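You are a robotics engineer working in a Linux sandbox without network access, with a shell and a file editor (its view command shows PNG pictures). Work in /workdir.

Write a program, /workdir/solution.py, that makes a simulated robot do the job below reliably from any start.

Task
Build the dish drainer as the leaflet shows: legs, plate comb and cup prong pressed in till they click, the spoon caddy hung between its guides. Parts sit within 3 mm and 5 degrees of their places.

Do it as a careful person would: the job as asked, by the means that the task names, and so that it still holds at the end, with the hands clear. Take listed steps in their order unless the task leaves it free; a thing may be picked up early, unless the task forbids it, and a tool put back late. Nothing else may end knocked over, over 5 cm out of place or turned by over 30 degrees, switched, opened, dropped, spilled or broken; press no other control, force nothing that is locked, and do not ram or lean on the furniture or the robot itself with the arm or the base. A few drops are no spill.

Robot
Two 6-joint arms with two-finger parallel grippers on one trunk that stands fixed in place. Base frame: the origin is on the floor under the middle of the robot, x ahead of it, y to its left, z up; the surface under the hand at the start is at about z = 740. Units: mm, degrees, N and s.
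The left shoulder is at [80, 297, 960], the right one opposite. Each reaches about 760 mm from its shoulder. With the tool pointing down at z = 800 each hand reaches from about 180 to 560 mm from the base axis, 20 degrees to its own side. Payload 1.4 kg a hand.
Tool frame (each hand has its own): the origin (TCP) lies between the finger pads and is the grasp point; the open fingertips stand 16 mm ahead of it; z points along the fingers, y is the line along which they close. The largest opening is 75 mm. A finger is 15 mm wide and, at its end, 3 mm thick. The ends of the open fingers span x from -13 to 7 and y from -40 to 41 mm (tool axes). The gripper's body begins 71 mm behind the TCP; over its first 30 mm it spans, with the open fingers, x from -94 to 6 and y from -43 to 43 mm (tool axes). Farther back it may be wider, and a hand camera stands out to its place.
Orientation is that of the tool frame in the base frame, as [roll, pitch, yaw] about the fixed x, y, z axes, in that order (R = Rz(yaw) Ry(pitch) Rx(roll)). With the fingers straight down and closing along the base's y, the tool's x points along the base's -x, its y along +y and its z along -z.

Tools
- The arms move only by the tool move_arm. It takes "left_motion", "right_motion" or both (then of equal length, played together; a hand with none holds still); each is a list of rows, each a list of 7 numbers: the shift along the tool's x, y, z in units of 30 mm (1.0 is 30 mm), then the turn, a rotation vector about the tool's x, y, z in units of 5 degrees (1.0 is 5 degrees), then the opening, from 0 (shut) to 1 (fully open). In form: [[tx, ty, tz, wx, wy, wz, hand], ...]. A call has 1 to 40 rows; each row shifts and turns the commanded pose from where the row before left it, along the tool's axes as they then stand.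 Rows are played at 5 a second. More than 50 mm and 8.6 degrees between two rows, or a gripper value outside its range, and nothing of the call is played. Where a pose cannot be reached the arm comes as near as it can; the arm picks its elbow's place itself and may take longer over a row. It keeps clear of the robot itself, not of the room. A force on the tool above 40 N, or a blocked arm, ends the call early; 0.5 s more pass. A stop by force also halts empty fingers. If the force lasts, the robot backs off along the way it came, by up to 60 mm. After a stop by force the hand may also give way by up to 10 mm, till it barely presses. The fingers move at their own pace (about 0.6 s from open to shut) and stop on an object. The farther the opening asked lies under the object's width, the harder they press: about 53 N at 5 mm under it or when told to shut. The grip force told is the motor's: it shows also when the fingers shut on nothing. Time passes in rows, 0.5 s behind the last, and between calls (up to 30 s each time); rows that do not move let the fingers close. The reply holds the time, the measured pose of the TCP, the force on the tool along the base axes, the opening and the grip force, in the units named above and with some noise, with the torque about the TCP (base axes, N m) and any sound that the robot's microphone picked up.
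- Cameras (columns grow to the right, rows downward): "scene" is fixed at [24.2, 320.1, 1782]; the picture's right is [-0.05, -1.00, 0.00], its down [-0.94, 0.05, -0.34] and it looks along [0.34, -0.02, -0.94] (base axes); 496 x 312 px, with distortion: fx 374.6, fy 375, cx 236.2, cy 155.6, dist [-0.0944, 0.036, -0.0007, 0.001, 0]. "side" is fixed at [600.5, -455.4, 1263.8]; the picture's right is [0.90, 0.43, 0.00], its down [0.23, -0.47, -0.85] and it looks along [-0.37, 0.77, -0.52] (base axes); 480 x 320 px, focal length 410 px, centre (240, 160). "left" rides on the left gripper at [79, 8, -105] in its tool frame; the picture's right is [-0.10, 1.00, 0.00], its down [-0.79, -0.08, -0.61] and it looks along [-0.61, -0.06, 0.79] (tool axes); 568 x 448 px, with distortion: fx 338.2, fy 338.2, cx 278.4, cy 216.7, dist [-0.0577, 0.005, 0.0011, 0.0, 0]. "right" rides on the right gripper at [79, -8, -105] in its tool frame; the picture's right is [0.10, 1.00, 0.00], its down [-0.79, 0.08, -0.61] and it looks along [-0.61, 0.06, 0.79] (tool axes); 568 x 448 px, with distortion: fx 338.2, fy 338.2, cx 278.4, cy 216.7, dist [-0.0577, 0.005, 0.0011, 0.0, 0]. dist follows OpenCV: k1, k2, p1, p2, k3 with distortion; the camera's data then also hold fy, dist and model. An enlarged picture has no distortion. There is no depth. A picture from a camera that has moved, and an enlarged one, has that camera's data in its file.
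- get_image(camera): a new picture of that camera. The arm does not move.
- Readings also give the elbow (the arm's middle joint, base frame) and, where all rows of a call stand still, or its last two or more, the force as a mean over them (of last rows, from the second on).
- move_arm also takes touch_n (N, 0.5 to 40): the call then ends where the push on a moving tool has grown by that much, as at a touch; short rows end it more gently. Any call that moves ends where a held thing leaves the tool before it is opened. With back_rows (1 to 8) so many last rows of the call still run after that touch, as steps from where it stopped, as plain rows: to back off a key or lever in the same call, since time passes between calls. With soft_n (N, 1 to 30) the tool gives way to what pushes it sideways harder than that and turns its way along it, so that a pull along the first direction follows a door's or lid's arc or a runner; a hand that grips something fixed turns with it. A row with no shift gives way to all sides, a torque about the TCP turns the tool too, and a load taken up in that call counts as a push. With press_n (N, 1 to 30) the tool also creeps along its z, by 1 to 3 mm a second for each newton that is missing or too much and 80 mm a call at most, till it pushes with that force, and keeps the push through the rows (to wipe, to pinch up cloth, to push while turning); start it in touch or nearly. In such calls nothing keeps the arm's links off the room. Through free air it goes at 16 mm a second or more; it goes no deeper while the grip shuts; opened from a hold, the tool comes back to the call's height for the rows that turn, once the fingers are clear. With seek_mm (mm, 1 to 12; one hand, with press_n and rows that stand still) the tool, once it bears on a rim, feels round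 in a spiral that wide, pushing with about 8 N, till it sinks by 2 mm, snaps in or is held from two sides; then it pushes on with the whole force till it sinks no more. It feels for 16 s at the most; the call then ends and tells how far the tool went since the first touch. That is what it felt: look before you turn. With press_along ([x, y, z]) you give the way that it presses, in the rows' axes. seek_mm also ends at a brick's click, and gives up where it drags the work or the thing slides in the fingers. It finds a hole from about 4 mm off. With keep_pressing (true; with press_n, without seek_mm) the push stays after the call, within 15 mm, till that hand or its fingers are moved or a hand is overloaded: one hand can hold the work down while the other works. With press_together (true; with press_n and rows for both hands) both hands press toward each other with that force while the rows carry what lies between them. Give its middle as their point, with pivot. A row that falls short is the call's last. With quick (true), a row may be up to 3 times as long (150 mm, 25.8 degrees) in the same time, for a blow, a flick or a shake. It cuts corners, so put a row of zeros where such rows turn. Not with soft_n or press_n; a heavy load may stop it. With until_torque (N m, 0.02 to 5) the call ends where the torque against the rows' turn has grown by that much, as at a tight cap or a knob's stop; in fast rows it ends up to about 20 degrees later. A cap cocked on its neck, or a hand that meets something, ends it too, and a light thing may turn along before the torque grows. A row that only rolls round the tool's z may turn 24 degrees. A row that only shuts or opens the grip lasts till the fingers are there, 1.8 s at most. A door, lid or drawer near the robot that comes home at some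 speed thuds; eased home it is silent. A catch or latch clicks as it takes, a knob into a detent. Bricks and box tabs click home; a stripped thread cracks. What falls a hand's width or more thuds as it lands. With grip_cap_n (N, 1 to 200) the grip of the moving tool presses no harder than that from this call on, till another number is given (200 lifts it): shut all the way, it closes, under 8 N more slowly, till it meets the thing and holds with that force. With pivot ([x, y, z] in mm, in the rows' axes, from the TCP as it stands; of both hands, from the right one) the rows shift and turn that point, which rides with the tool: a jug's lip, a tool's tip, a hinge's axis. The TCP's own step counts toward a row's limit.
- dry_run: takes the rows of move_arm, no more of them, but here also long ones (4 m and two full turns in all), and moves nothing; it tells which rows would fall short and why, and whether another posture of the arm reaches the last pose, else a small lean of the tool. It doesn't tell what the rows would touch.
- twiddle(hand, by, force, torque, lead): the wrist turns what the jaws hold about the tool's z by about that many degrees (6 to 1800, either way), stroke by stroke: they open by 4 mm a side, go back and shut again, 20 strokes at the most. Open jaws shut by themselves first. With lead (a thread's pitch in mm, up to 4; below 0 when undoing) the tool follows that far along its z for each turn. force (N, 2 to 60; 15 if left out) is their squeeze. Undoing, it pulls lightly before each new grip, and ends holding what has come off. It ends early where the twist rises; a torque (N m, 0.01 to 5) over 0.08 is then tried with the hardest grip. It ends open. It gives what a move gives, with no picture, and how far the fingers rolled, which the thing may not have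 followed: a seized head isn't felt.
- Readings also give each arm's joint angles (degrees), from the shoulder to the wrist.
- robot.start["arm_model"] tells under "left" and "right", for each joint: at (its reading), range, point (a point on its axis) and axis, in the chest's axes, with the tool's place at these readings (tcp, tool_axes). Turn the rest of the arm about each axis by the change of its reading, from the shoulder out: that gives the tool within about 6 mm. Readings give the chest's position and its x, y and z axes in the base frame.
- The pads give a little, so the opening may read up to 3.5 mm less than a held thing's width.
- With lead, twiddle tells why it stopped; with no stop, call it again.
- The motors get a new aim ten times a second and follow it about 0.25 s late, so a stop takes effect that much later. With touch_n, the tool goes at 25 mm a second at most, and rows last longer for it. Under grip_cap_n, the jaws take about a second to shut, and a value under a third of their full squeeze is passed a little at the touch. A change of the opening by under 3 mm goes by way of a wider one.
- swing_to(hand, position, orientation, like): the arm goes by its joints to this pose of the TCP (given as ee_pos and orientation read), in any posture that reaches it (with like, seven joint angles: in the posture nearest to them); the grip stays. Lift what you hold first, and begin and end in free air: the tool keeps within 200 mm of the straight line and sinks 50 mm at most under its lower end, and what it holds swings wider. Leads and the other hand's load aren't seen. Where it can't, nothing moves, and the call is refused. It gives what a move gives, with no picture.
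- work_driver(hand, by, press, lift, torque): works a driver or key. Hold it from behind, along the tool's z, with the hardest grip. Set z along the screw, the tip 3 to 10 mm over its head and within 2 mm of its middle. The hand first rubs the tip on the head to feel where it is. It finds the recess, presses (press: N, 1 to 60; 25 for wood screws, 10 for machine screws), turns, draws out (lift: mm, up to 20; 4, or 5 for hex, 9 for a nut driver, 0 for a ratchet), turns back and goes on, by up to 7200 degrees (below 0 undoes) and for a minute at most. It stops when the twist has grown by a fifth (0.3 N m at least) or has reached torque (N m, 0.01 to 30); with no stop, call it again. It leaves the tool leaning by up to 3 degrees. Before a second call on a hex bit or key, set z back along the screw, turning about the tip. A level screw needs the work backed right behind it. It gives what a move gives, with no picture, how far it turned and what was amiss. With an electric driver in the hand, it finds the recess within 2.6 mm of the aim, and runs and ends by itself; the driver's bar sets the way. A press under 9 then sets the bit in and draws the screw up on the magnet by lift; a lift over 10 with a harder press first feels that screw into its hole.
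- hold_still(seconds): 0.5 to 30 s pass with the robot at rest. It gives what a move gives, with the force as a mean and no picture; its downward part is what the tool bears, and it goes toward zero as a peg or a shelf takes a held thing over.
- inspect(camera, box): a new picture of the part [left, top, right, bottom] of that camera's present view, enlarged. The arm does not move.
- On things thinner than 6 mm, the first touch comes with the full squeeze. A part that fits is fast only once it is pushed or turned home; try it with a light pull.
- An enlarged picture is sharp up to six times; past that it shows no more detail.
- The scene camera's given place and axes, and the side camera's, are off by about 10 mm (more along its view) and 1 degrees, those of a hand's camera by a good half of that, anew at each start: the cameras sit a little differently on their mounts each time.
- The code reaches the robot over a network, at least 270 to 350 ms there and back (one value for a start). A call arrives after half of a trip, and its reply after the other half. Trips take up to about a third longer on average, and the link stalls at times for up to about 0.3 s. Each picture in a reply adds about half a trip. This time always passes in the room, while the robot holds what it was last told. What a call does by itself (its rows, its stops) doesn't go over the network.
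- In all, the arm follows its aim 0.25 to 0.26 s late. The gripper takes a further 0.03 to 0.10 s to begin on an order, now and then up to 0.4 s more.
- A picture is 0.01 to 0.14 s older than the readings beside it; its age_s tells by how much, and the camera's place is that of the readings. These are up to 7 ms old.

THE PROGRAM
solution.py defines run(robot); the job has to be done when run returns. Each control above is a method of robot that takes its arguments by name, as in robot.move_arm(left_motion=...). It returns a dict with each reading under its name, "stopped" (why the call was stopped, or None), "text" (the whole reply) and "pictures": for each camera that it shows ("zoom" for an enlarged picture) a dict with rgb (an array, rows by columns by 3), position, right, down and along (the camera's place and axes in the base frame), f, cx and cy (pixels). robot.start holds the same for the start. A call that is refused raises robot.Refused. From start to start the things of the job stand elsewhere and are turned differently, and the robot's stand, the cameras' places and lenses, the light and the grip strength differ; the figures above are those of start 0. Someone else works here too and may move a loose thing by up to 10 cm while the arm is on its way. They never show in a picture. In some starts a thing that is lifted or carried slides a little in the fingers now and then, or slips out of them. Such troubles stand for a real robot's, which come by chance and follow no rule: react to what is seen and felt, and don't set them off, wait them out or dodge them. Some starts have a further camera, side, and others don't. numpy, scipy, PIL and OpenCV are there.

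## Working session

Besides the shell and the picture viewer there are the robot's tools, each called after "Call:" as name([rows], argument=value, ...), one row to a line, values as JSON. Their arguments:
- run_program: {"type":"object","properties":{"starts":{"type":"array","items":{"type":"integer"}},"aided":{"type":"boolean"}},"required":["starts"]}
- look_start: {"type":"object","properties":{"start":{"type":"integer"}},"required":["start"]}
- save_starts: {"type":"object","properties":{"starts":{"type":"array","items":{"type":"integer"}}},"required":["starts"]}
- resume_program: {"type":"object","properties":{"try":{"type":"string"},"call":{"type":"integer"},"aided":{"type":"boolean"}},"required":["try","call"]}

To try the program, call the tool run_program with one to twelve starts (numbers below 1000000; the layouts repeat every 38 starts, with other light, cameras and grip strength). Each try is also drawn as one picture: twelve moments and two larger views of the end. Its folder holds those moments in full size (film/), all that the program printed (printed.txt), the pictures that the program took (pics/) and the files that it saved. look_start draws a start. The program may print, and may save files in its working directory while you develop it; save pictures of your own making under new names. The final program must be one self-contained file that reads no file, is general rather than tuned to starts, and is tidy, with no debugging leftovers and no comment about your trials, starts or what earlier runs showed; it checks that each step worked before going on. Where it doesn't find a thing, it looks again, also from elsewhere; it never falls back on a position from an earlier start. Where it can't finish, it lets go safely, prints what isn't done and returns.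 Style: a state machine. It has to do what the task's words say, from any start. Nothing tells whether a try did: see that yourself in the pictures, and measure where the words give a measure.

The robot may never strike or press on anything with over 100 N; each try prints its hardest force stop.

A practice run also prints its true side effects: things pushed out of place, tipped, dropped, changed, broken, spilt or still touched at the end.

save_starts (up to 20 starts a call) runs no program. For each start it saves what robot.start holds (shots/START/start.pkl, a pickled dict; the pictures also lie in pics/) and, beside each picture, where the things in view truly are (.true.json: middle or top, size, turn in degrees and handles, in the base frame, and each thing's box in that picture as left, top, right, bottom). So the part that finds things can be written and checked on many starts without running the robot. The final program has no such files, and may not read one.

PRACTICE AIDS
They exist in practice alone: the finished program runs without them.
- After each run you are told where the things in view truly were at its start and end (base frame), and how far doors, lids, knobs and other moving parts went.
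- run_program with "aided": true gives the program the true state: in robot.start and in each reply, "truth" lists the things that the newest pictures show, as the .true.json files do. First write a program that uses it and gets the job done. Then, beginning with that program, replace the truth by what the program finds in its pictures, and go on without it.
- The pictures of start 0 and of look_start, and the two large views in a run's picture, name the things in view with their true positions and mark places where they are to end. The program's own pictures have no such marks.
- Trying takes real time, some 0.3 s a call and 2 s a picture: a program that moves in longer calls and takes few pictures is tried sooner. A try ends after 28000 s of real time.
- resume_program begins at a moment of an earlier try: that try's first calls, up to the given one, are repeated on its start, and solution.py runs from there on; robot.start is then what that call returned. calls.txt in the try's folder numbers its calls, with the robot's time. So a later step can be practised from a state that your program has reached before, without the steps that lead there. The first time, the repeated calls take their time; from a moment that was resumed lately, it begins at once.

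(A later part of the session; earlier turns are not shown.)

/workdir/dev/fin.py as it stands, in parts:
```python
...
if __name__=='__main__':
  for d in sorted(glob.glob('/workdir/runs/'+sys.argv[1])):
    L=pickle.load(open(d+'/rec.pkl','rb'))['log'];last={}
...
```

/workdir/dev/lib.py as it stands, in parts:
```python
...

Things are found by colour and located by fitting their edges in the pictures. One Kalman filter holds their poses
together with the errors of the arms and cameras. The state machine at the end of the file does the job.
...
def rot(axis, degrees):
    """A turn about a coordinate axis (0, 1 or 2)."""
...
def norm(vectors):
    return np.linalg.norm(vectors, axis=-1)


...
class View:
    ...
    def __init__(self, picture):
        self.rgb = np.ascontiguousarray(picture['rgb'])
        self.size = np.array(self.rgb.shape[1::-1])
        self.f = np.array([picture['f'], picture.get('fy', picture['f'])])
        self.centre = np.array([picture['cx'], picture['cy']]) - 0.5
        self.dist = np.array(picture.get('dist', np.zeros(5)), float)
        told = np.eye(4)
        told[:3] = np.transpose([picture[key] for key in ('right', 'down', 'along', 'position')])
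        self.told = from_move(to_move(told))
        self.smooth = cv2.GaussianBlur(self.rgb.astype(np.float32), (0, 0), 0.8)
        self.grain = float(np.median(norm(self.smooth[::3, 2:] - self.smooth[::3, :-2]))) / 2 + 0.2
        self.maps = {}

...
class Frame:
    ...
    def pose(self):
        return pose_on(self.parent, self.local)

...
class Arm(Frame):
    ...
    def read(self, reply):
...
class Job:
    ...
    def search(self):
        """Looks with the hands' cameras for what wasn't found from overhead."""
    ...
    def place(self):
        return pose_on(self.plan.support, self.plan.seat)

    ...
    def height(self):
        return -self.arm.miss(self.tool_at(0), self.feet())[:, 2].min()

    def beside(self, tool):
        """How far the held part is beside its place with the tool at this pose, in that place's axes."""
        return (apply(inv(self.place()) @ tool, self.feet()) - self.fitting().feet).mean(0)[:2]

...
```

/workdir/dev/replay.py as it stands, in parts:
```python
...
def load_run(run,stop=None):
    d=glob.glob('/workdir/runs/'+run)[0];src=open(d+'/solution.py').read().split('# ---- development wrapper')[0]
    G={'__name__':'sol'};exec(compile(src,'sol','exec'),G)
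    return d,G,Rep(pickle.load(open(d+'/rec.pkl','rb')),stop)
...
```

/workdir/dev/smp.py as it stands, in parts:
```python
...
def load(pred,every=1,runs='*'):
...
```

Call:
run_program(starts=[111,100,110,114,115,116,117,118,119,120,121,122], aided=true)

```text
start 111: the program ran to its end; ended at 1244 s after 1040 calls; force stops 0; side effects: none; picture: runs/028_start111/film.png
truly, at the start (base frame, mm): drainer drip pan middle [523.0, 184.0, 751.0], turned 147.0 degrees; drainer basket middle [571.0, 595.0, 772.0], turned 58.0 degrees; spoon caddy middle [520.0, -271.0, 782.0], turned 5.0 degrees; drainer leg middle [471.0, -109.0, 784.0], turned 91.0 degrees; drainer leg middle [472.0, -169.0, 784.0], turned 91.0 degrees; drainer leg middle [531.0, -108.0, 784.0], turned 91.0 degrees; drainer leg middle [532.0, -168.0, 784.0], turned 91.0 degrees; plate comb middle [622.0, -141.0, 771.0], turned -89.0 degrees; cup prong middle [624.0, -261.0, 787.0], turned 91.0 degrees; yellow parts tray middle [553.0, -187.0, 750.0], turned -89.0 degrees
truly, at the end (base frame, mm): drainer drip pan middle [537.0, 190.0, 751.0], turned 147.0 degrees; drainer basket middle [537.0, 191.0, 844.0], turned -33.0 degrees; spoon caddy middle [527.0, 65.0, 835.0], turned -33.0 degrees; drainer leg middle [671.0, 186.0, 787.0], turned 117.0 degrees; drainer leg middle [595.0, 69.0, 787.0], turned 117.0 degrees; drainer leg middle [479.0, 312.0, 787.0], turned 132.0 degrees; drainer leg middle [402.0, 195.0, 787.0], turned 132.0 degrees; plate comb middle [495.0, 218.0, 844.0], turned -33.0 degrees; cup prong middle [600.0, 150.0, 860.0], turned 147.0 degrees
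grip: the basket is not in the hand as it should be
recover: stopped in row 9 (left hand): the held thing left the tool; the commanded pose is now the measured one
seat: the right arm is too short
seat: the right arm is too short
seat: the right arm is too short
The dish drainer is built.
 leg:l(0)*8 leg:l(1)*8 leg:r(1)*12 leg:r(3)*8 bas:l!! bas:l(2) com:r_ com:l(-0)*4 pro:r_ pro:l(5)*12 cad:r!(13)(7)!!_ cad:l(15)(1) | wall 1049 cpu 103

start 100: the program ran to its end; ended at 975 s after 955 calls; force stops 0; side effects: none; picture: runs/028_start100/film.png
truly, at the start (base frame, mm): drainer drip pan middle [510.0, 93.0, 751.0], turned -1.0 degrees; drainer basket middle [512.0, 410.0, 772.0], turned 114.0 degrees; spoon caddy middle [519.0, -292.0, 782.0], turned 101.0 degrees; drainer leg middle [481.0, -155.0, 784.0], turned 91.0 degrees; drainer leg middle [483.0, -215.0, 784.0], turned 91.0 degrees; drainer leg middle [541.0, -153.0, 784.0], turned 91.0 degrees; drainer leg middle [543.0, -213.0, 784.0], turned 91.0 degrees; plate comb middle [632.0, -186.0, 771.0], turned -89.0 degrees; cup prong middle [635.0, -306.0, 787.0], turned 91.0 degrees; yellow parts tray middle [563.0, -233.0, 750.0], turned -89.0 degrees
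truly, at the end (base frame, mm): drainer drip pan middle [522.0, 101.0, 751.0], turned 0.0 degrees; drainer basket middle [522.0, 101.0, 844.0], turned 0.0 degrees; spoon caddy middle [583.0, -9.0, 835.0], turned 0.0 degrees; drainer leg middle [636.0, 172.0, 787.0], turned 121.0 degrees; drainer leg middle [406.0, 170.0, 787.0], turned 136.0 degrees; drainer leg middle [637.0, 32.0, 787.0], turned 106.0 degrees; drainer leg middle [407.0, 30.0, 787.0], turned 136.0 degrees; plate comb middle [472.0, 101.0, 844.0], turned 0.0 degrees; cup prong middle [597.0, 102.0, 860.0], turned 166.0 degrees
The dish drainer is built.
 leg:l(0)*12 leg:r(1)*8 leg:r(2)*12 leg:r(0)*12 bas:l(1) com:r(0)*4 pro:r_ pro:l(4)*12 cad:r_ cad:r(14)(7)(14)(7)(15)(6)(13)(1) | wall 896 cpu 76

start 110: the program ran to its end; ended at 1027 s after 1020 calls; force stops 0; side effects: none; picture: runs/028_start110/film.png
truly, at the start (base frame, mm): drainer drip pan middle [449.0, 172.0, 751.0], turned 0.0 degrees; drainer basket middle [463.0, 447.0, 772.0], turned -24.0 degrees; spoon caddy middle [437.0, -246.0, 782.0], turned -2.0 degrees; drainer leg middle [430.0, -81.0, 784.0], turned 87.0 degrees; drainer leg middle [427.0, -141.0, 784.0], turned 87.0 degrees; drainer leg middle [490.0, -84.0, 784.0], turned 87.0 degrees; drainer leg middle [487.0, -144.0, 784.0], turned 87.0 degrees; plate comb middle [578.0, -123.0, 771.0], turned -93.0 degrees; cup prong middle [573.0, -243.0, 787.0], turned 87.0 degrees; yellow parts tray middle [506.0, -165.0, 750.0], turned -93.0 degrees
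truly, at the end (base frame, mm): drainer drip pan middle [457.0, 182.0, 751.0], turned 1.0 degrees; drainer basket middle [457.0, 182.0, 844.0], turned 1.0 degrees; spoon caddy middle [520.0, 72.0, 835.0], turned 1.0 degrees; drainer leg middle [570.0, 254.0, 787.0], turned 121.0 degrees; drainer leg middle [340.0, 249.0, 787.0], turned 121.0 degrees; drainer leg middle [573.0, 114.0, 787.0], turned 124.0 degrees; drainer leg middle [343.0, 109.0, 787.0], turned 121.0 degrees; plate comb middle [407.0, 181.0, 844.0], turned 1.0 degrees; cup prong middle [532.0, 183.0, 860.0], turned 121.0 degrees
approach: the caddy is not where it was
The dish drainer is built.
 leg:l(0)*12 leg:l(0)*12 leg:r(4)*8 leg:r(2)*8 bas:l(1) com:r(1)*4 pro:r(6)*8 cad:r! cad:r(15)(7)(12)(6)(15)(7)(15)(6)(14)(6)(14)(1) | wall 981 cpu 79

start 114: the program ran to its end; ended at 784 s after 727 calls; force stops 0; side effects: none; picture: runs/028_start114/film.png
truly, at the start (base frame, mm): drainer drip pan middle [364.0, 339.0, 751.0], turned -105.0 degrees; drainer basket middle [432.0, 677.0, 772.0], turned 161.0 degrees; spoon caddy middle [381.0, -71.0, 782.0], turned -84.0 degrees; drainer leg middle [330.0, 74.0, 784.0], turned 96.0 degrees; drainer leg middle [337.0, 15.0, 784.0], turned 96.0 degrees; drainer leg middle [390.0, 81.0, 784.0], turned 96.0 degrees; drainer leg middle [397.0, 21.0, 784.0], turned 96.0 degrees; plate comb middle [483.0, 56.0, 771.0], turned -84.0 degrees; cup prong middle [497.0, -63.0, 787.0], turned 96.0 degrees; drainer leaflet middle [680.0, 310.0, 873.0], turned -90.0 degrees; yellow parts tray middle [419.0, 4.0, 750.0], turned -84.0 degrees
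truly, at the end (base frame, mm): drainer drip pan middle [364.0, 338.0, 751.0], turned -105.0 degrees; drainer basket middle [364.0, 338.0, 844.0], turned -104.0 degrees; spoon caddy middle [241.0, 307.0, 835.0], turned -104.0 degrees; drainer leg middle [461.0, 432.0, 787.0], turned 136.0 degrees; drainer leg middle [325.0, 467.0, 787.0], turned 180.0 degrees; drainer leg middle [403.0, 209.0, 787.0], turned 105.0 degrees; drainer leg middle [267.0, 245.0, 787.0], turned 105.0 degrees; plate comb middle [377.0, 386.0, 844.0], turned 76.0 degrees; cup prong middle [346.0, 265.0, 860.0], turned 128.0 degrees
approach: the caddy is not where it was
The dish drainer is built.
 leg:l(1)*12 leg:l(2)*12 leg:l(1)*12 leg:l(1)*12 bas:l(0) com:l(1)*4 pro:l(0)*4 cad:l! cad:l(15)(2) | wall 729 cpu 71

start 115: the program ran to its end; ended at 780 s after 717 calls; force stops 0; side effects: none; picture: runs/028_start115/film.png
truly, at the start (base frame, mm): drainer drip pan middle [405.0, 130.0, 751.0], turned 7.0 degrees; drainer basket middle [396.0, 508.0, 772.0], turned 103.0 degrees; spoon caddy middle [445.0, -232.0, 782.0], turned -153.0 degrees; drainer leg middle [393.0, -91.0, 784.0], turned 92.0 degrees; drainer leg middle [395.0, -151.0, 784.0], turned 92.0 degrees; drainer leg middle [453.0, -89.0, 784.0], turned 92.0 degrees; drainer leg middle [455.0, -149.0, 784.0], turned 92.0 degrees; plate comb middle [537.0, -110.0, 771.0], turned 63.0 degrees; cup prong middle [548.0, -241.0, 787.0], turned 92.0 degrees; yellow parts tray middle [476.0, -168.0, 750.0], turned -88.0 degrees; drainer leaflet middle [695.0, 205.0, 873.0], turned -90.0 degrees
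truly, at the end (base frame, mm): drainer drip pan middle [406.0, 130.0, 751.0], turned 6.0 degrees; drainer basket middle [406.0, 131.0, 844.0], turned 6.0 degrees; spoon caddy middle [478.0, 27.0, 835.0], turned 6.0 degrees; drainer leg middle [512.0, 213.0, 787.0], turned 126.0 degrees; drainer leg middle [283.0, 187.0, 787.0], turned 142.0 degrees; drainer leg middle [528.0, 74.0, 787.0], turned 111.0 degrees; drainer leg middle [299.0, 48.0, 787.0], turned 127.0 degrees; plate comb middle [356.0, 125.0, 844.0], turned 6.0 degrees; cup prong middle [481.0, 139.0, 860.0], turned 128.0 degrees
grip: the basket has slipped out
The dish drainer is built.
 leg:l(1)*12 leg:l(1)*12 leg:r(2)*12 leg:r(1)*8 bas:l! bas:l(0) com:r(0)*4 pro:r(6)*12 cad:r(14)(0) | wall 721 cpu 68

start 116: the program ran to its end; ended at 1050 s after 1022 calls; force stops 0; side effects: none; picture: runs/028_start116/film.png
truly, at the start (base frame, mm): drainer drip pan middle [465.0, 219.0, 751.0], turned 19.0 degrees; drainer basket middle [549.0, 592.0, 772.0], turned -159.0 degrees; spoon caddy middle [458.0, -234.0, 782.0], turned -96.0 degrees; drainer leg middle [440.0, -81.0, 784.0], turned 84.0 degrees; drainer leg middle [434.0, -141.0, 784.0], turned 84.0 degrees; drainer leg middle [500.0, -88.0, 784.0], turned 84.0 degrees; drainer leg middle [494.0, -147.0, 784.0], turned 84.0 degrees; plate comb middle [586.0, -132.0, 771.0], turned -96.0 degrees; cup prong middle [568.0, -235.0, 787.0], turned -151.0 degrees; yellow parts tray middle [511.0, -169.0, 750.0], turned -96.0 degrees
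truly, at the end (base frame, mm): drainer drip pan middle [466.0, 222.0, 751.0], turned 19.0 degrees; drainer basket middle [466.0, 222.0, 844.0], turned -161.0 degrees; spoon caddy middle [373.0, 307.0, 835.0], turned -161.0 degrees; drainer leg middle [553.0, 325.0, 787.0], turned 139.0 degrees; drainer leg middle [597.0, 192.0, 787.0], turned 124.0 degrees; drainer leg middle [335.0, 251.0, 787.0], turned 109.0 degrees; drainer leg middle [380.0, 119.0, 787.0], turned 123.0 degrees; plate comb middle [514.0, 238.0, 844.0], turned 19.0 degrees; cup prong middle [395.0, 197.0, 860.0], turned -118.0 degrees
The dish drainer is built.
 leg:l(1)*12 leg:l(0)*12 leg:r(3)*12 leg:r(1)*12 bas:l(1) com:r_ com:l(8)(9)(-0)(-0) pro:r(6)*12 cad:r_ cad:l(14)(1) | wall 958 cpu 79

start 117: the program ran to its end; ended at 801 s after 753 calls; force stops 0; side effects: none; picture: runs/028_start117/film.png
truly, at the start (base frame, mm): drainer drip pan middle [530.0, 148.0, 751.0], turned -96.0 degrees; drainer basket middle [591.0, 546.0, 772.0], turned -27.0 degrees; spoon caddy middle [521.0, -227.0, 782.0], turned -89.0 degrees; drainer leg middle [485.0, -78.0, 784.0], turned 91.0 degrees; drainer leg middle [486.0, -138.0, 784.0], turned 91.0 degrees; drainer leg middle [545.0, -77.0, 784.0], turned 91.0 degrees; drainer leg middle [546.0, -137.0, 784.0], turned 91.0 degrees; plate comb middle [635.0, -111.0, 771.0], turned -89.0 degrees; cup prong middle [637.0, -231.0, 787.0], turned 91.0 degrees; yellow parts tray middle [566.0, -157.0, 750.0], turned -89.0 degrees
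truly, at the end (base frame, mm): drainer drip pan middle [534.0, 146.0, 751.0], turned -95.0 degrees; drainer basket middle [534.0, 146.0, 844.0], turned -95.0 degrees; spoon caddy middle [418.0, 95.0, 835.0], turned -95.0 degrees; drainer leg middle [613.0, 254.0, 787.0], turned 132.0 degrees; drainer leg middle [474.0, 267.0, 787.0], turned 130.0 degrees; drainer leg middle [593.0, 25.0, 787.0], turned 115.0 degrees; drainer leg middle [454.0, 38.0, 787.0], turned 115.0 degrees; plate comb middle [538.0, 196.0, 844.0], turned -95.0 degrees; cup prong middle [528.0, 72.0, 861.0], turned 101.0 degrees
The dish drainer is built.
 leg:l(1)*12 leg:l(1)*12 leg:l(2)*8 leg:r(2)*12 bas:l(1) com:r_ com:l(1)*4 pro:r(6)*12 cad:r(14)(1) | wall 728 cpu 68

start 118: the program ran to its end; ended at 834 s after 805 calls; force stops 0; side effects: none; picture: runs/028_start118/film.png
truly, at the start (base frame, mm): drainer drip pan middle [459.0, 126.0, 751.0], turned -19.0 degrees; drainer basket middle [529.0, 464.0, 772.0], turned 161.0 degrees; spoon caddy middle [467.0, -315.0, 782.0], turned -122.0 degrees; drainer leg middle [404.0, -153.0, 784.0], turned 100.0 degrees; drainer leg middle [414.0, -212.0, 784.0], turned 100.0 degrees; drainer leg middle [463.0, -143.0, 784.0], turned 100.0 degrees; drainer leg middle [473.0, -202.0, 784.0], turned 100.0 degrees; plate comb middle [558.0, -162.0, 771.0], turned -80.0 degrees; cup prong middle [578.0, -280.0, 787.0], turned 100.0 degrees; yellow parts tray middle [497.0, -218.0, 750.0], turned -80.0 degrees
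truly, at the end (base frame, mm): drainer drip pan middle [458.0, 128.0, 751.0], turned -20.0 degrees; drainer basket middle [458.0, 127.0, 844.0], turned 160.0 degrees; spoon caddy middle [440.0, 253.0, 835.0], turned 160.0 degrees; drainer leg middle [590.0, 154.0, 787.0], turned 129.0 degrees; drainer leg middle [542.0, 23.0, 787.0], turned 115.0 degrees; drainer leg middle [374.0, 234.0, 787.0], turned 131.0 degrees; drainer leg middle [326.0, 102.0, 787.0], turned 145.0 degrees; plate comb middle [505.0, 110.0, 844.0], turned -20.0 degrees; cup prong middle [387.0, 153.0, 860.0], turned 170.0 degrees
The dish drainer is built.
 leg:l(0)*12 leg:r(3)*12 leg:r(0)*12 leg:r(2)*12 bas:l(2) com:r(1)*4 pro:r(6)*12 cad:r_ cad:l(15)(0) | wall 777 cpu 65

start 119: the program ran to its end; ended at 926 s after 850 calls; force stops 0; side effects: none; picture: runs/028_start119/film.png
truly, at the start (base frame, mm): drainer drip pan middle [482.0, 348.0, 751.0], turned 95.0 degrees; drainer basket middle [500.0, 653.0, 772.0], turned 169.0 degrees; spoon caddy middle [473.0, -92.0, 782.0], turned -93.0 degrees; drainer leg middle [446.0, 60.0, 784.0], turned 87.0 degrees; drainer leg middle [443.0, 0.0, 784.0], turned 87.0 degrees; drainer leg middle [505.0, 57.0, 784.0], turned 87.0 degrees; drainer leg middle [503.0, -3.0, 784.0], turned 87.0 degrees; plate comb middle [594.0, 18.0, 771.0], turned -93.0 degrees; cup prong middle [570.0, -76.0, 787.0], turned -39.0 degrees; yellow parts tray middle [522.0, -24.0, 750.0], turned -93.0 degrees
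truly, at the end (base frame, mm): drainer drip pan middle [482.0, 348.0, 751.0], turned 95.0 degrees; drainer basket middle [483.0, 347.0, 844.0], turned 95.0 degrees; spoon caddy middle [588.0, 417.0, 835.0], turned 95.0 degrees; drainer leg middle [541.0, 469.0, 787.0], turned 141.0 degrees; drainer leg middle [401.0, 456.0, 787.0], turned 156.0 degrees; drainer leg middle [563.0, 240.0, 787.0], turned 111.0 degrees; drainer leg middle [423.0, 227.0, 787.0], turned 111.0 degrees; plate comb middle [487.0, 298.0, 844.0], turned -84.0 degrees; cup prong middle [476.0, 422.0, 860.0], turned 12.0 degrees
The dish drainer is built.
 leg:l(2)*8 leg:l(1)*12 leg:l(1)*12 leg:l(1)*12 bas:l(2) com:l(0)*4 pro:l(9)(6)*12 cad:r_ cad:l(15)(5)(15)(-1) | wall 849 cpu 75

start 120: the program ran to its end; ended at 718 s after 711 calls; force stops 0; side effects: none; picture: runs/028_start120/film.png
truly, at the start (base frame, mm): drainer drip pan middle [442.0, 344.0, 751.0], turned -91.0 degrees; drainer basket middle [451.0, 712.0, 772.0], turned -54.0 degrees; spoon caddy middle [411.0, -116.0, 782.0], turned -82.0 degrees; drainer leg middle [356.0, 28.0, 784.0], turned 98.0 degrees; drainer leg middle [365.0, -32.0, 784.0], turned 98.0 degrees; drainer leg middle [416.0, 36.0, 784.0], turned 98.0 degrees; drainer leg middle [424.0, -23.0, 784.0], turned 98.0 degrees; plate comb middle [510.0, 14.0, 771.0], turned -82.0 degrees; cup prong middle [511.0, -108.0, 787.0], turned 76.0 degrees; yellow parts tray middle [447.0, -40.0, 750.0], turned -82.0 degrees; drainer leaflet middle [730.0, 343.0, 873.0], turned -92.0 degrees
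truly, at the end (base frame, mm): drainer drip pan middle [444.0, 343.0, 751.0], turned -91.0 degrees; drainer basket middle [445.0, 343.0, 844.0], turned -91.0 degrees; spoon caddy middle [333.0, 286.0, 835.0], turned -91.0 degrees; drainer leg middle [516.0, 457.0, 787.0], turned 178.0 degrees; drainer leg middle [512.0, 227.0, 787.0], turned 134.0 degrees; drainer leg middle [376.0, 459.0, 787.0], turned 149.0 degrees; drainer leg middle [372.0, 229.0, 787.0], turned 119.0 degrees; plate comb middle [446.0, 393.0, 844.0], turned 89.0 degrees; cup prong middle [444.0, 268.0, 860.0], turned 104.0 degrees
The dish drainer is built.
 leg:l(-0)*12 leg:l(1)*12 leg:l(1)*12 leg:l(1)*12 bas:l(1) com:l(-0)*4 pro:l(5)*12 cad:l(14)(1) | wall 669 cpu 60

start 121: the program ran to its end; ended at 817 s after 738 calls; force stops 0; side effects: none; picture: runs/028_start121/film.png
truly, at the start (base frame, mm): drainer drip pan middle [439.0, 301.0, 751.0], turned -18.0 degrees; drainer basket middle [429.0, 605.0, 772.0], turned 158.0 degrees; spoon caddy middle [417.0, -69.0, 782.0], turned -89.0 degrees; drainer leg middle [380.0, 80.0, 784.0], turned 91.0 degrees; drainer leg middle [381.0, 20.0, 784.0], turned 91.0 degrees; drainer leg middle [440.0, 81.0, 784.0], turned 91.0 degrees; drainer leg middle [441.0, 21.0, 784.0], turned 91.0 degrees; plate comb middle [530.0, 49.0, 771.0], turned -89.0 degrees; cup prong middle [533.0, -71.0, 787.0], turned 91.0 degrees; yellow parts tray middle [461.0, 2.0, 750.0], turned -89.0 degrees; drainer leaflet middle [728.0, 302.0, 873.0], turned -89.0 degrees
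truly, at the end (base frame, mm): drainer drip pan middle [439.0, 301.0, 751.0], turned -18.0 degrees; drainer basket middle [440.0, 301.0, 844.0], turned 162.0 degrees; spoon caddy middle [418.0, 425.0, 835.0], turned 162.0 degrees; drainer leg middle [571.0, 331.0, 787.0], turned 117.0 degrees; drainer leg middle [352.0, 403.0, 787.0], turned 162.0 degrees; drainer leg middle [527.0, 198.0, 787.0], turned 103.0 degrees; drainer leg middle [308.0, 270.0, 787.0], turned 87.0 degrees; plate comb middle [487.0, 285.0, 844.0], turned -18.0 degrees; cup prong middle [368.0, 324.0, 860.0], turned 148.0 degrees
The dish drainer is built.
 leg:l(1)*8 leg:l(1)*12 leg:l(1)*12 leg:l(1)*12 bas:l(0) com:l(-0)*4 pro:l(4)*15 cad:r_ cad:l(14)(1) | wall 756 cpu 75

start 122: the program ran to its end; ended at 836 s after 776 calls; force stops 0; side effects: none; picture: runs/028_start122/film.png
truly, at the start (base frame, mm): drainer drip pan middle [489.0, 192.0, 751.0], turned -88.0 degrees; drainer basket middle [493.0, 551.0, 772.0], turned -112.0 degrees; spoon caddy middle [480.0, -248.0, 782.0], turned -87.0 degrees; drainer leg middle [437.0, -100.0, 784.0], turned 93.0 degrees; drainer leg middle [441.0, -160.0, 784.0], turned 93.0 degrees; drainer leg middle [497.0, -97.0, 784.0], turned 93.0 degrees; drainer leg middle [501.0, -156.0, 784.0], turned 93.0 degrees; plate comb middle [589.0, -126.0, 771.0], turned -87.0 degrees; cup prong middle [578.0, -243.0, 787.0], turned 18.0 degrees; yellow parts tray middle [522.0, -175.0, 750.0], turned -87.0 degrees
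truly, at the end (base frame, mm): drainer drip pan middle [491.0, 190.0, 751.0], turned -88.0 degrees; drainer basket middle [492.0, 191.0, 844.0], turned -88.0 degrees; spoon caddy middle [383.0, 127.0, 835.0], turned -88.0 degrees; drainer leg middle [557.0, 308.0, 787.0], turned 137.0 degrees; drainer leg middle [565.0, 78.0, 787.0], turned 121.0 degrees; drainer leg middle [417.0, 303.0, 787.0], turned 137.0 degrees; drainer leg middle [425.0, 73.0, 787.0], turned 123.0 degrees; plate comb middle [490.0, 241.0, 844.0], turned 92.0 degrees; cup prong middle [494.0, 116.0, 860.0], turned 35.0 degrees
The dish drainer is built.
 leg:l(0)*12 leg:l(1)*12 leg:l(1)*8 leg:r(2)*12 bas:l(0) com:r_ com:l(-0)*4 pro:r(5)*12 cad:r(15)(-0) | wall 786 cpu 64
```

```bash
cd /workdir/dev; n=$(grep -n "STATE seat caddy" ../runs/028_start110/log.txt | head -1 | cut -d: -f1); grep "PLAN caddy" ../runs/028_start1{00,10}/log.txt | cut -c15-; cat > a_.py <<'E'
from replay import *
np.set_printoptions(precision=1,suppress=True,linewidth=200)
for run in sys.argv[1:]:
    d,G,R=load_run(run);J=G['Job'](R);lo=G['Arm'].lower;nu=G['Arm'].nudge;tr=[]
    def nudge(a,m,p):
        nu(a,m,p)
        if a.held: tr.append('%.1f,%.1f@%.0f'%(*J.beside(a.pose()),J.height()))
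    def lower(a,goal,pts,tol=None):
        tr.clear();r=lo(a,goal,pts,tol)
        if a.held and a.held.name=='caddy' and J.plan.final and J.height()<11.5:
            print(R.i,tol,r,'aim %.1f'%J.beside(goal)[0],' '.join(tr),'F',a.force@J.place()[:3,:3])
        return r
    G['Arm'].lower=lower;G['Arm'].nudge=nudge
    try: J.run()
    except End: pass
E
(python a_.py 028_start110 > /tmp/o1 &  python a_.py 028_start100 > /tmp/o2; wait); cat /tmp/o1 /tmp/o2 | cut -c1-200
```

```text
art100/log.txt:[390] PLAN caddy right 13.07 lean 10.0 [ 0. -4. 65.] w 55 False [ 375.  -354.1  740. ]
art100/log.txt:[406] PLAN caddy right 12.94 lean 8.27 [ 0.1 -3.1 62.3] w 55 False [ 375.  -354.1  740. ]
art100/log.txt:[420] PLAN caddy right 3.87 lean 35.0 [ -5.  -23.5  67. ] w 2.5 True [575.7 -27.  797. ]
art100/log.txt:[434] PLAN caddy right 3.25 lean 34.58 [ -6.5 -24.9  67.1] w 2 True [576.3 -26.6 796.9]
art110/log.txt:[375] PLAN caddy right 4.33 lean 35.0 [ -5.  -23.5  67. ] w 2.5 True [503.8  61.7 796.5]
art110/log.txt:[396] PLAN caddy right 12.37 lean 35.0 [ -5.  -23.5  67. ] w 2.5 True [504.3  61.9 796.3]
art110/log.txt:[409] PLAN caddy right 10.11 lean 34.76 [ -6.8 -24.7  67. ] w 2 True [504.3  61.9 796.3]
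approach: the caddy is not where it was
442 0.6 True aim -0.5 0.0,1.2@7 1.1,1.0@7 0.9,1.4@7 1.0,1.0@7 0.4,1.6@6 -0.2,0.7@6 F [-1.2 -1.1 -0.9]
445 None False aim 0.0 -0.2,0.7@7 0.0,0.7@6 0.3,0.9@7 F [1.6 1.6 3.3]
463 0.6 True aim -2.1 -3.3,2.2@5 -2.5,1.4@6 -1.9,0.7@6 F [2.6 3.4 0.2]
466 None False aim 0.0 -1.9,1.3@6 -1.6,1.4@6 -0.7,1.3@6 F [1.8 1.1 3.5]
490 0.6 True aim 1.5 -0.5,1.5@9 0.3,0.7@7 0.6,0.7@7 2.0,0.3@8 1.2,1.3@7 F [1.7 0.8 1. ]
493 None False aim 0.0 2.5,0.4@7 1.9,1.9@7 1.5,2.7@7 F [2.8 1.5 3.1]
510 0.6 True aim -0.5 -0.4,0.7@7 F [1.  0.4 0. ]
514 None False aim 0.0 0.1,1.1@6 0.5,1.7@6 0.7,2.0@6 1.9,3.5@6 F [1.8 1.7 4.7]
536 0.6 True aim -3.7 -4.5,1.1@6 -3.9,0.6@6 F [ 0.5 -0.7  0.2]
539 None False aim 0.0 -1.6,0.8@6 -0.9,2.4@6 -1.1,3.2@6 F [-1.1 -0.7  3.4]
566 0.6 True aim 2.9 3.0,0.3@5 3.6,-0.6@4 2.1,1.5@0 2.6,0.3@1 2.7,-0.0@6 2.8,-0.3@6 2.9,-0.4@6 2.2,0.6@7 F [ 2.9  2.5 -0.4]
574 None False aim 0.0 2.3,0.6@6 3.6,-0.2@6 2.5,1.9@2 3.2,0.7@1 3.3,0.7@1 3.1,1.6@0 3.1,2.1@1 4.9,0.6@1 F [3.6 2.6 3.8]
The dish drainer is built.
453 0.6 True aim -0.4 -1.5,0.0@7 -1.8,1.2@7 0.0,0.1@7 F [0.9 0.6 0.7]
456 None False aim 0.0 0.4,0.6@7 1.0,1.6@6 1.8,2.8@7 F [-2.2 -1.1  3.4]
478 0.6 True aim -1.8 -2.2,-0.2@12 -2.0,-0.5@6 -3.0,1.6@6 -2.5,1.2@6 -2.5,0.5@6 F [0.6 0.5 1. ]
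481 None False aim 0.0 -1.8,0.1@6 -1.2,1.0@6 -0.1,3.5@7 F [-0.  -0.1  2.8]
503 0.6 True aim -0.2 -1.3,0.6@9 -0.1,-0.2@6 -0.4,0.4@6 F [1.5 1.  2.1]
506 None False aim 0.0 -0.3,1.3@6 2.2,1.5@6 2.8,1.5@6 F [-0.4  0.2  3.8]
530 0.6 True aim 2.0 1.6,-1.2@4 1.5,-0.4@3 2.7,-1.9@2 1.2,-0.5@1 1.3,-0.4@4 2.4,-1.0@8 1.3,0.8@8 F [ 2.2  1.2 -0.5]
538 None False aim 0.0 1.3,0.7@7 2.2,-0.6@6 1.2,0.9@3 1.5,0.7@1 2.7,1.0@1 3.2,0.8@1 3.3,1.5@0 4.5,1.8@1 F [1.4 1.3 3. ]
The dish drainer is built.
```

```bash
cd /workdir/dev; cat > ce.py <<'E'
"""ce.py RUNGLOB part: believed minus true of held part against basket, in the basket's axes, by grasp"""
import re,glob,sys,pickle
from lib import *
np.set_printoptions(precision=1,suppress=True,linewidth=200,floatmode='fixed')
part=sys.argv[2];out=[]
arr=lambda s:np.array(s.split(),float)
for f in sorted(glob.glob('/workdir/runs/'+sys.argv[1]+'/log.txt')):
    if '_dplay' in open(f[:-7]+'solution.py').read(): continue
    st='';E=[];c=None
    for l in open(f):
        if 'STATE' in l: st=' '.join(l.split()[2:4])
        m=re.search(r'PLAN %s (\w+) \S+ lean (\S+) \[(.*?)\] w (\S+)'%part,l)
        if m and st.startswith('choose'): plan=m;E=[]
        elif m: now=m
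        if st=='seat '+part:
            m=re.search(r'^\[(\d+)\] +see (?:left|right) (%s\*|basket) ok .*T \[(.*?)\]'%part,l)
            if m and m[2]!='basket': c=m
            elif m and c and c[1]==m[1]: E.append(arr(c[3])-arr(m[3]));call=int(m[1])
    if len(E)<3: continue
    r=pickle.load(open(f[:-7]+'rec.pkl','rb'))['log'][call-1][2];T={t['name'].split()[-1]:t for t in r['truth']};R=rot(2,T['basket']['yaw'])[:3,:3]
    v=(np.array(T[part]['centre'])-list(r['pictures'].values())[0]['position'])@R;v/=norm(v);e=np.mean(E[2:],0)@R
    out.append((plan[4],plan[3],float(plan[2]),f.split('/')[3][1:].replace('start',''),plan[1][0],'sight',v,'err',e,'along %.1f'%(e@v),'jump',arr(plan[3])-arr(now[3])))
for o in sorted(out,key=lambda o:o[:4]): print(o[0],*o[2:])
E
python ce.py '02[458]*' caddy
```

```text
2.5 30.0 25_102 r sight [-0.8  0.1 -0.5] err [-0.1 -0.7  1.6] along -0.9 jump [-0.9 -0.1 -0.2]
2.5 10.0 25_93 l sight [ 0.7  0.1 -0.7] err [ 1.1 -0.4  0.4] along 0.4 jump [ 0.8 -0.1 -0.7]
2.5 18.0 28_114 l sight [ 0.7  0.1 -0.7] err [ 0.8 -0.8  1.3] along -0.3 jump [ 0.7 -0.2  5.2]
2.5 25.0 28_111 l sight [ 0.7  0.1 -0.7] err [-1.9 -2.0  1.0] along -2.3 jump [ 1.0  0.0 -0.8]
2.5 35.0 24_72 r sight [ 0.9  0.2 -0.5] err [ 0.2 -1.0 -0.6] along 0.2 jump [2.1 1.3 0.4]
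2.5 35.0 25_100 r sight [ 0.8  0.3 -0.5] err [-0.8 -1.7  0.8] along -1.5 jump [ 1.2  1.6 -0.7]
2.5 35.0 25_94 l sight [ 0.9  0.1 -0.5] err [ 2.0  0.5 -0.3] along 1.9 jump [2.5 0.7 1.5]
2.5 35.0 28_100 r sight [ 0.8  0.3 -0.5] err [-1.0 -1.8  0.4] along -1.5 jump [ 1.5  1.4 -0.1]
2.5 35.0 28_110 r sight [ 0.8  0.3 -0.5] err [ 8.0  3.5 -0.4] along 7.8 jump [1.8 1.2 0.0]
2.5 25.0 24_91 l sight [ 0.2 -0.8 -0.6] err [-0.8  1.4 -0.4] along -1.0 jump [-0.1  1.6  0.0]
2.5 25.0 24_82 l sight [ 0.3  0.7 -0.6] err [-2.1 -0.9  1.1] along -1.9 jump [1.7 1.6 0.6]
2.5 25.0 28_115 r sight [ 0.1  0.8 -0.6] err [ 1.1  1.6 -0.2] along 1.5 jump [ 0.3  0.4 -1.0]
2.5 25.0 28_120 l sight [ 0.3  0.7 -0.6] err [0.1 1.7 1.2] along 0.5 jump [1.1 0.2 0.8]
2.5 10.0 25_103 l sight [-0.2 -0.7 -0.7] err [ 0.8 -0.5  0.4] along -0.1 jump [-0.4  0.0 -1.0]
2.5 10.0 25_98 l sight [-0.3 -0.6 -0.7] err [ 1.0 -0.1 -0.3] along 0.0 jump [-0.4  0.1  1.5]
55 0.0 24_87 l sight [-0.1 -0.4 -0.9] err [1.2 0.1 2.2] along -2.1 jump [-0.1 -0.5  1.9]
55 0.0 24_88 l sight [ 0.0 -0.5 -0.9] err [1.5 0.8 1.3] along -1.5 jump [-0.4 -0.2 -0.5]
55 0.0 24_90 l sight [-0.0 -0.5 -0.9] err [-1.5 -0.6  1.1] along -0.7 jump [0.0 1.4 0.0]
55 0.0 25_99 l sight [-0.1 -0.5 -0.9] err [-0.9 -1.5 -0.6] along 1.4 jump [-0.3  0.0  1.4]
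55 10.0 24_83 l sight [-0.1 -0.6 -0.8] err [ 0.4 -0.8  1.5] along -0.9 jump [ 0.0 -1.7  0.5]
55 10.0 24_89 r sight [-0.1  0.6 -0.8] err [-0.2  0.9  1.1] along -0.3 jump [ 0.1  0.8 -0.5]
55 10.0 25_101 l sight [ 0.0  0.6 -0.8] err [4.3 3.0 0.2] along 1.7 jump [ 0.0  0.8 -7.5]
55 10.0 25_96 l sight [ 0.0  0.7 -0.7] err [2.3 2.2 1.1] along 0.7 jump [-0.1 -0.5  1.4]
55 10.0 25_97 l sight [-0.1 -0.6 -0.8] err [-1.9 -2.3 -0.4] along 1.8 jump [-0.2 -1.3  2.0]
55 10.0 28_116 l sight [ 0.0  0.6 -0.8] err [0.1 0.1 0.8] along -0.6 jump [ 0.1  1.1 -1.7]
55 10.0 28_118 l sight [ 0.0 -0.6 -0.8] err [-0.1 -0.6  0.9] along -0.4 jump [0.0 0.4 3.3]
55 10.0 28_121 l sight [-0.1 -0.6 -0.8] err [-0.2 -0.7  0.8] along -0.2 jump [ 0.0 -0.6  0.9]
55 18.0 25_104 r sight [-0.0  0.7 -0.7] err [-1.8 -0.5  2.6] along -2.2 jump [-0.2  1.0  0.7]
55 25.0 24_74 l sight [-0.1 -0.8 -0.7] err [ 1.6 -0.0 -1.7] along 1.0 jump [-0.2  2.1  1.0]
55 25.0 25_95 l sight [ 0.0  0.8 -0.6] err [-0.4  0.2 -0.0] along 0.1 jump [ 0.1  0.2 -0.9]
55 30.0 24_81 l sight [-0.1 -0.8 -0.6] err [0.8 0.2 0.1] along -0.3 jump [0.5 0.4 0.9]
55 30.0 24_84 r sight [ 0.0  0.8 -0.6] err [1.6 2.8 1.6] along 1.4 jump [ 0.3  2.4 -2.0]
55 30.0 28_117 r sight [-0.0  0.8 -0.6] err [1.3 2.4 1.2] along 1.4 jump [0.2 3.2 1.8]
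55 30.0 28_119 l sight [-0.1 -0.8 -0.6] err [-0.2 -1.1 -0.3] along 1.0 jump [-0.1 -0.2  1.5]
55 30.0 28_122 r sight [ 0.0  0.8 -0.5] err [-1.4  2.1  1.4] along 1.0 jump [0.2 3.0 0.5]
55 35.0 24_92 l sight [ 0.1  0.9 -0.5] err [-1.4  1.7  0.7] along 1.1 jump [-0.5  3.7  3.6]
```

```bash
cd /workdir; wc -l src/*.py
```

```text
   146 src/a_geometry.py
   112 src/b_shapes.py
   201 src/c_vision.py
   184 src/d_parts.py
   135 src/e_belief.py
   191 src/f_arm.py
   163 src/g_scene.py
   143 src/h_find.py
   225 src/i_plan.py
   420 src/j_job.py
  1920 total
```

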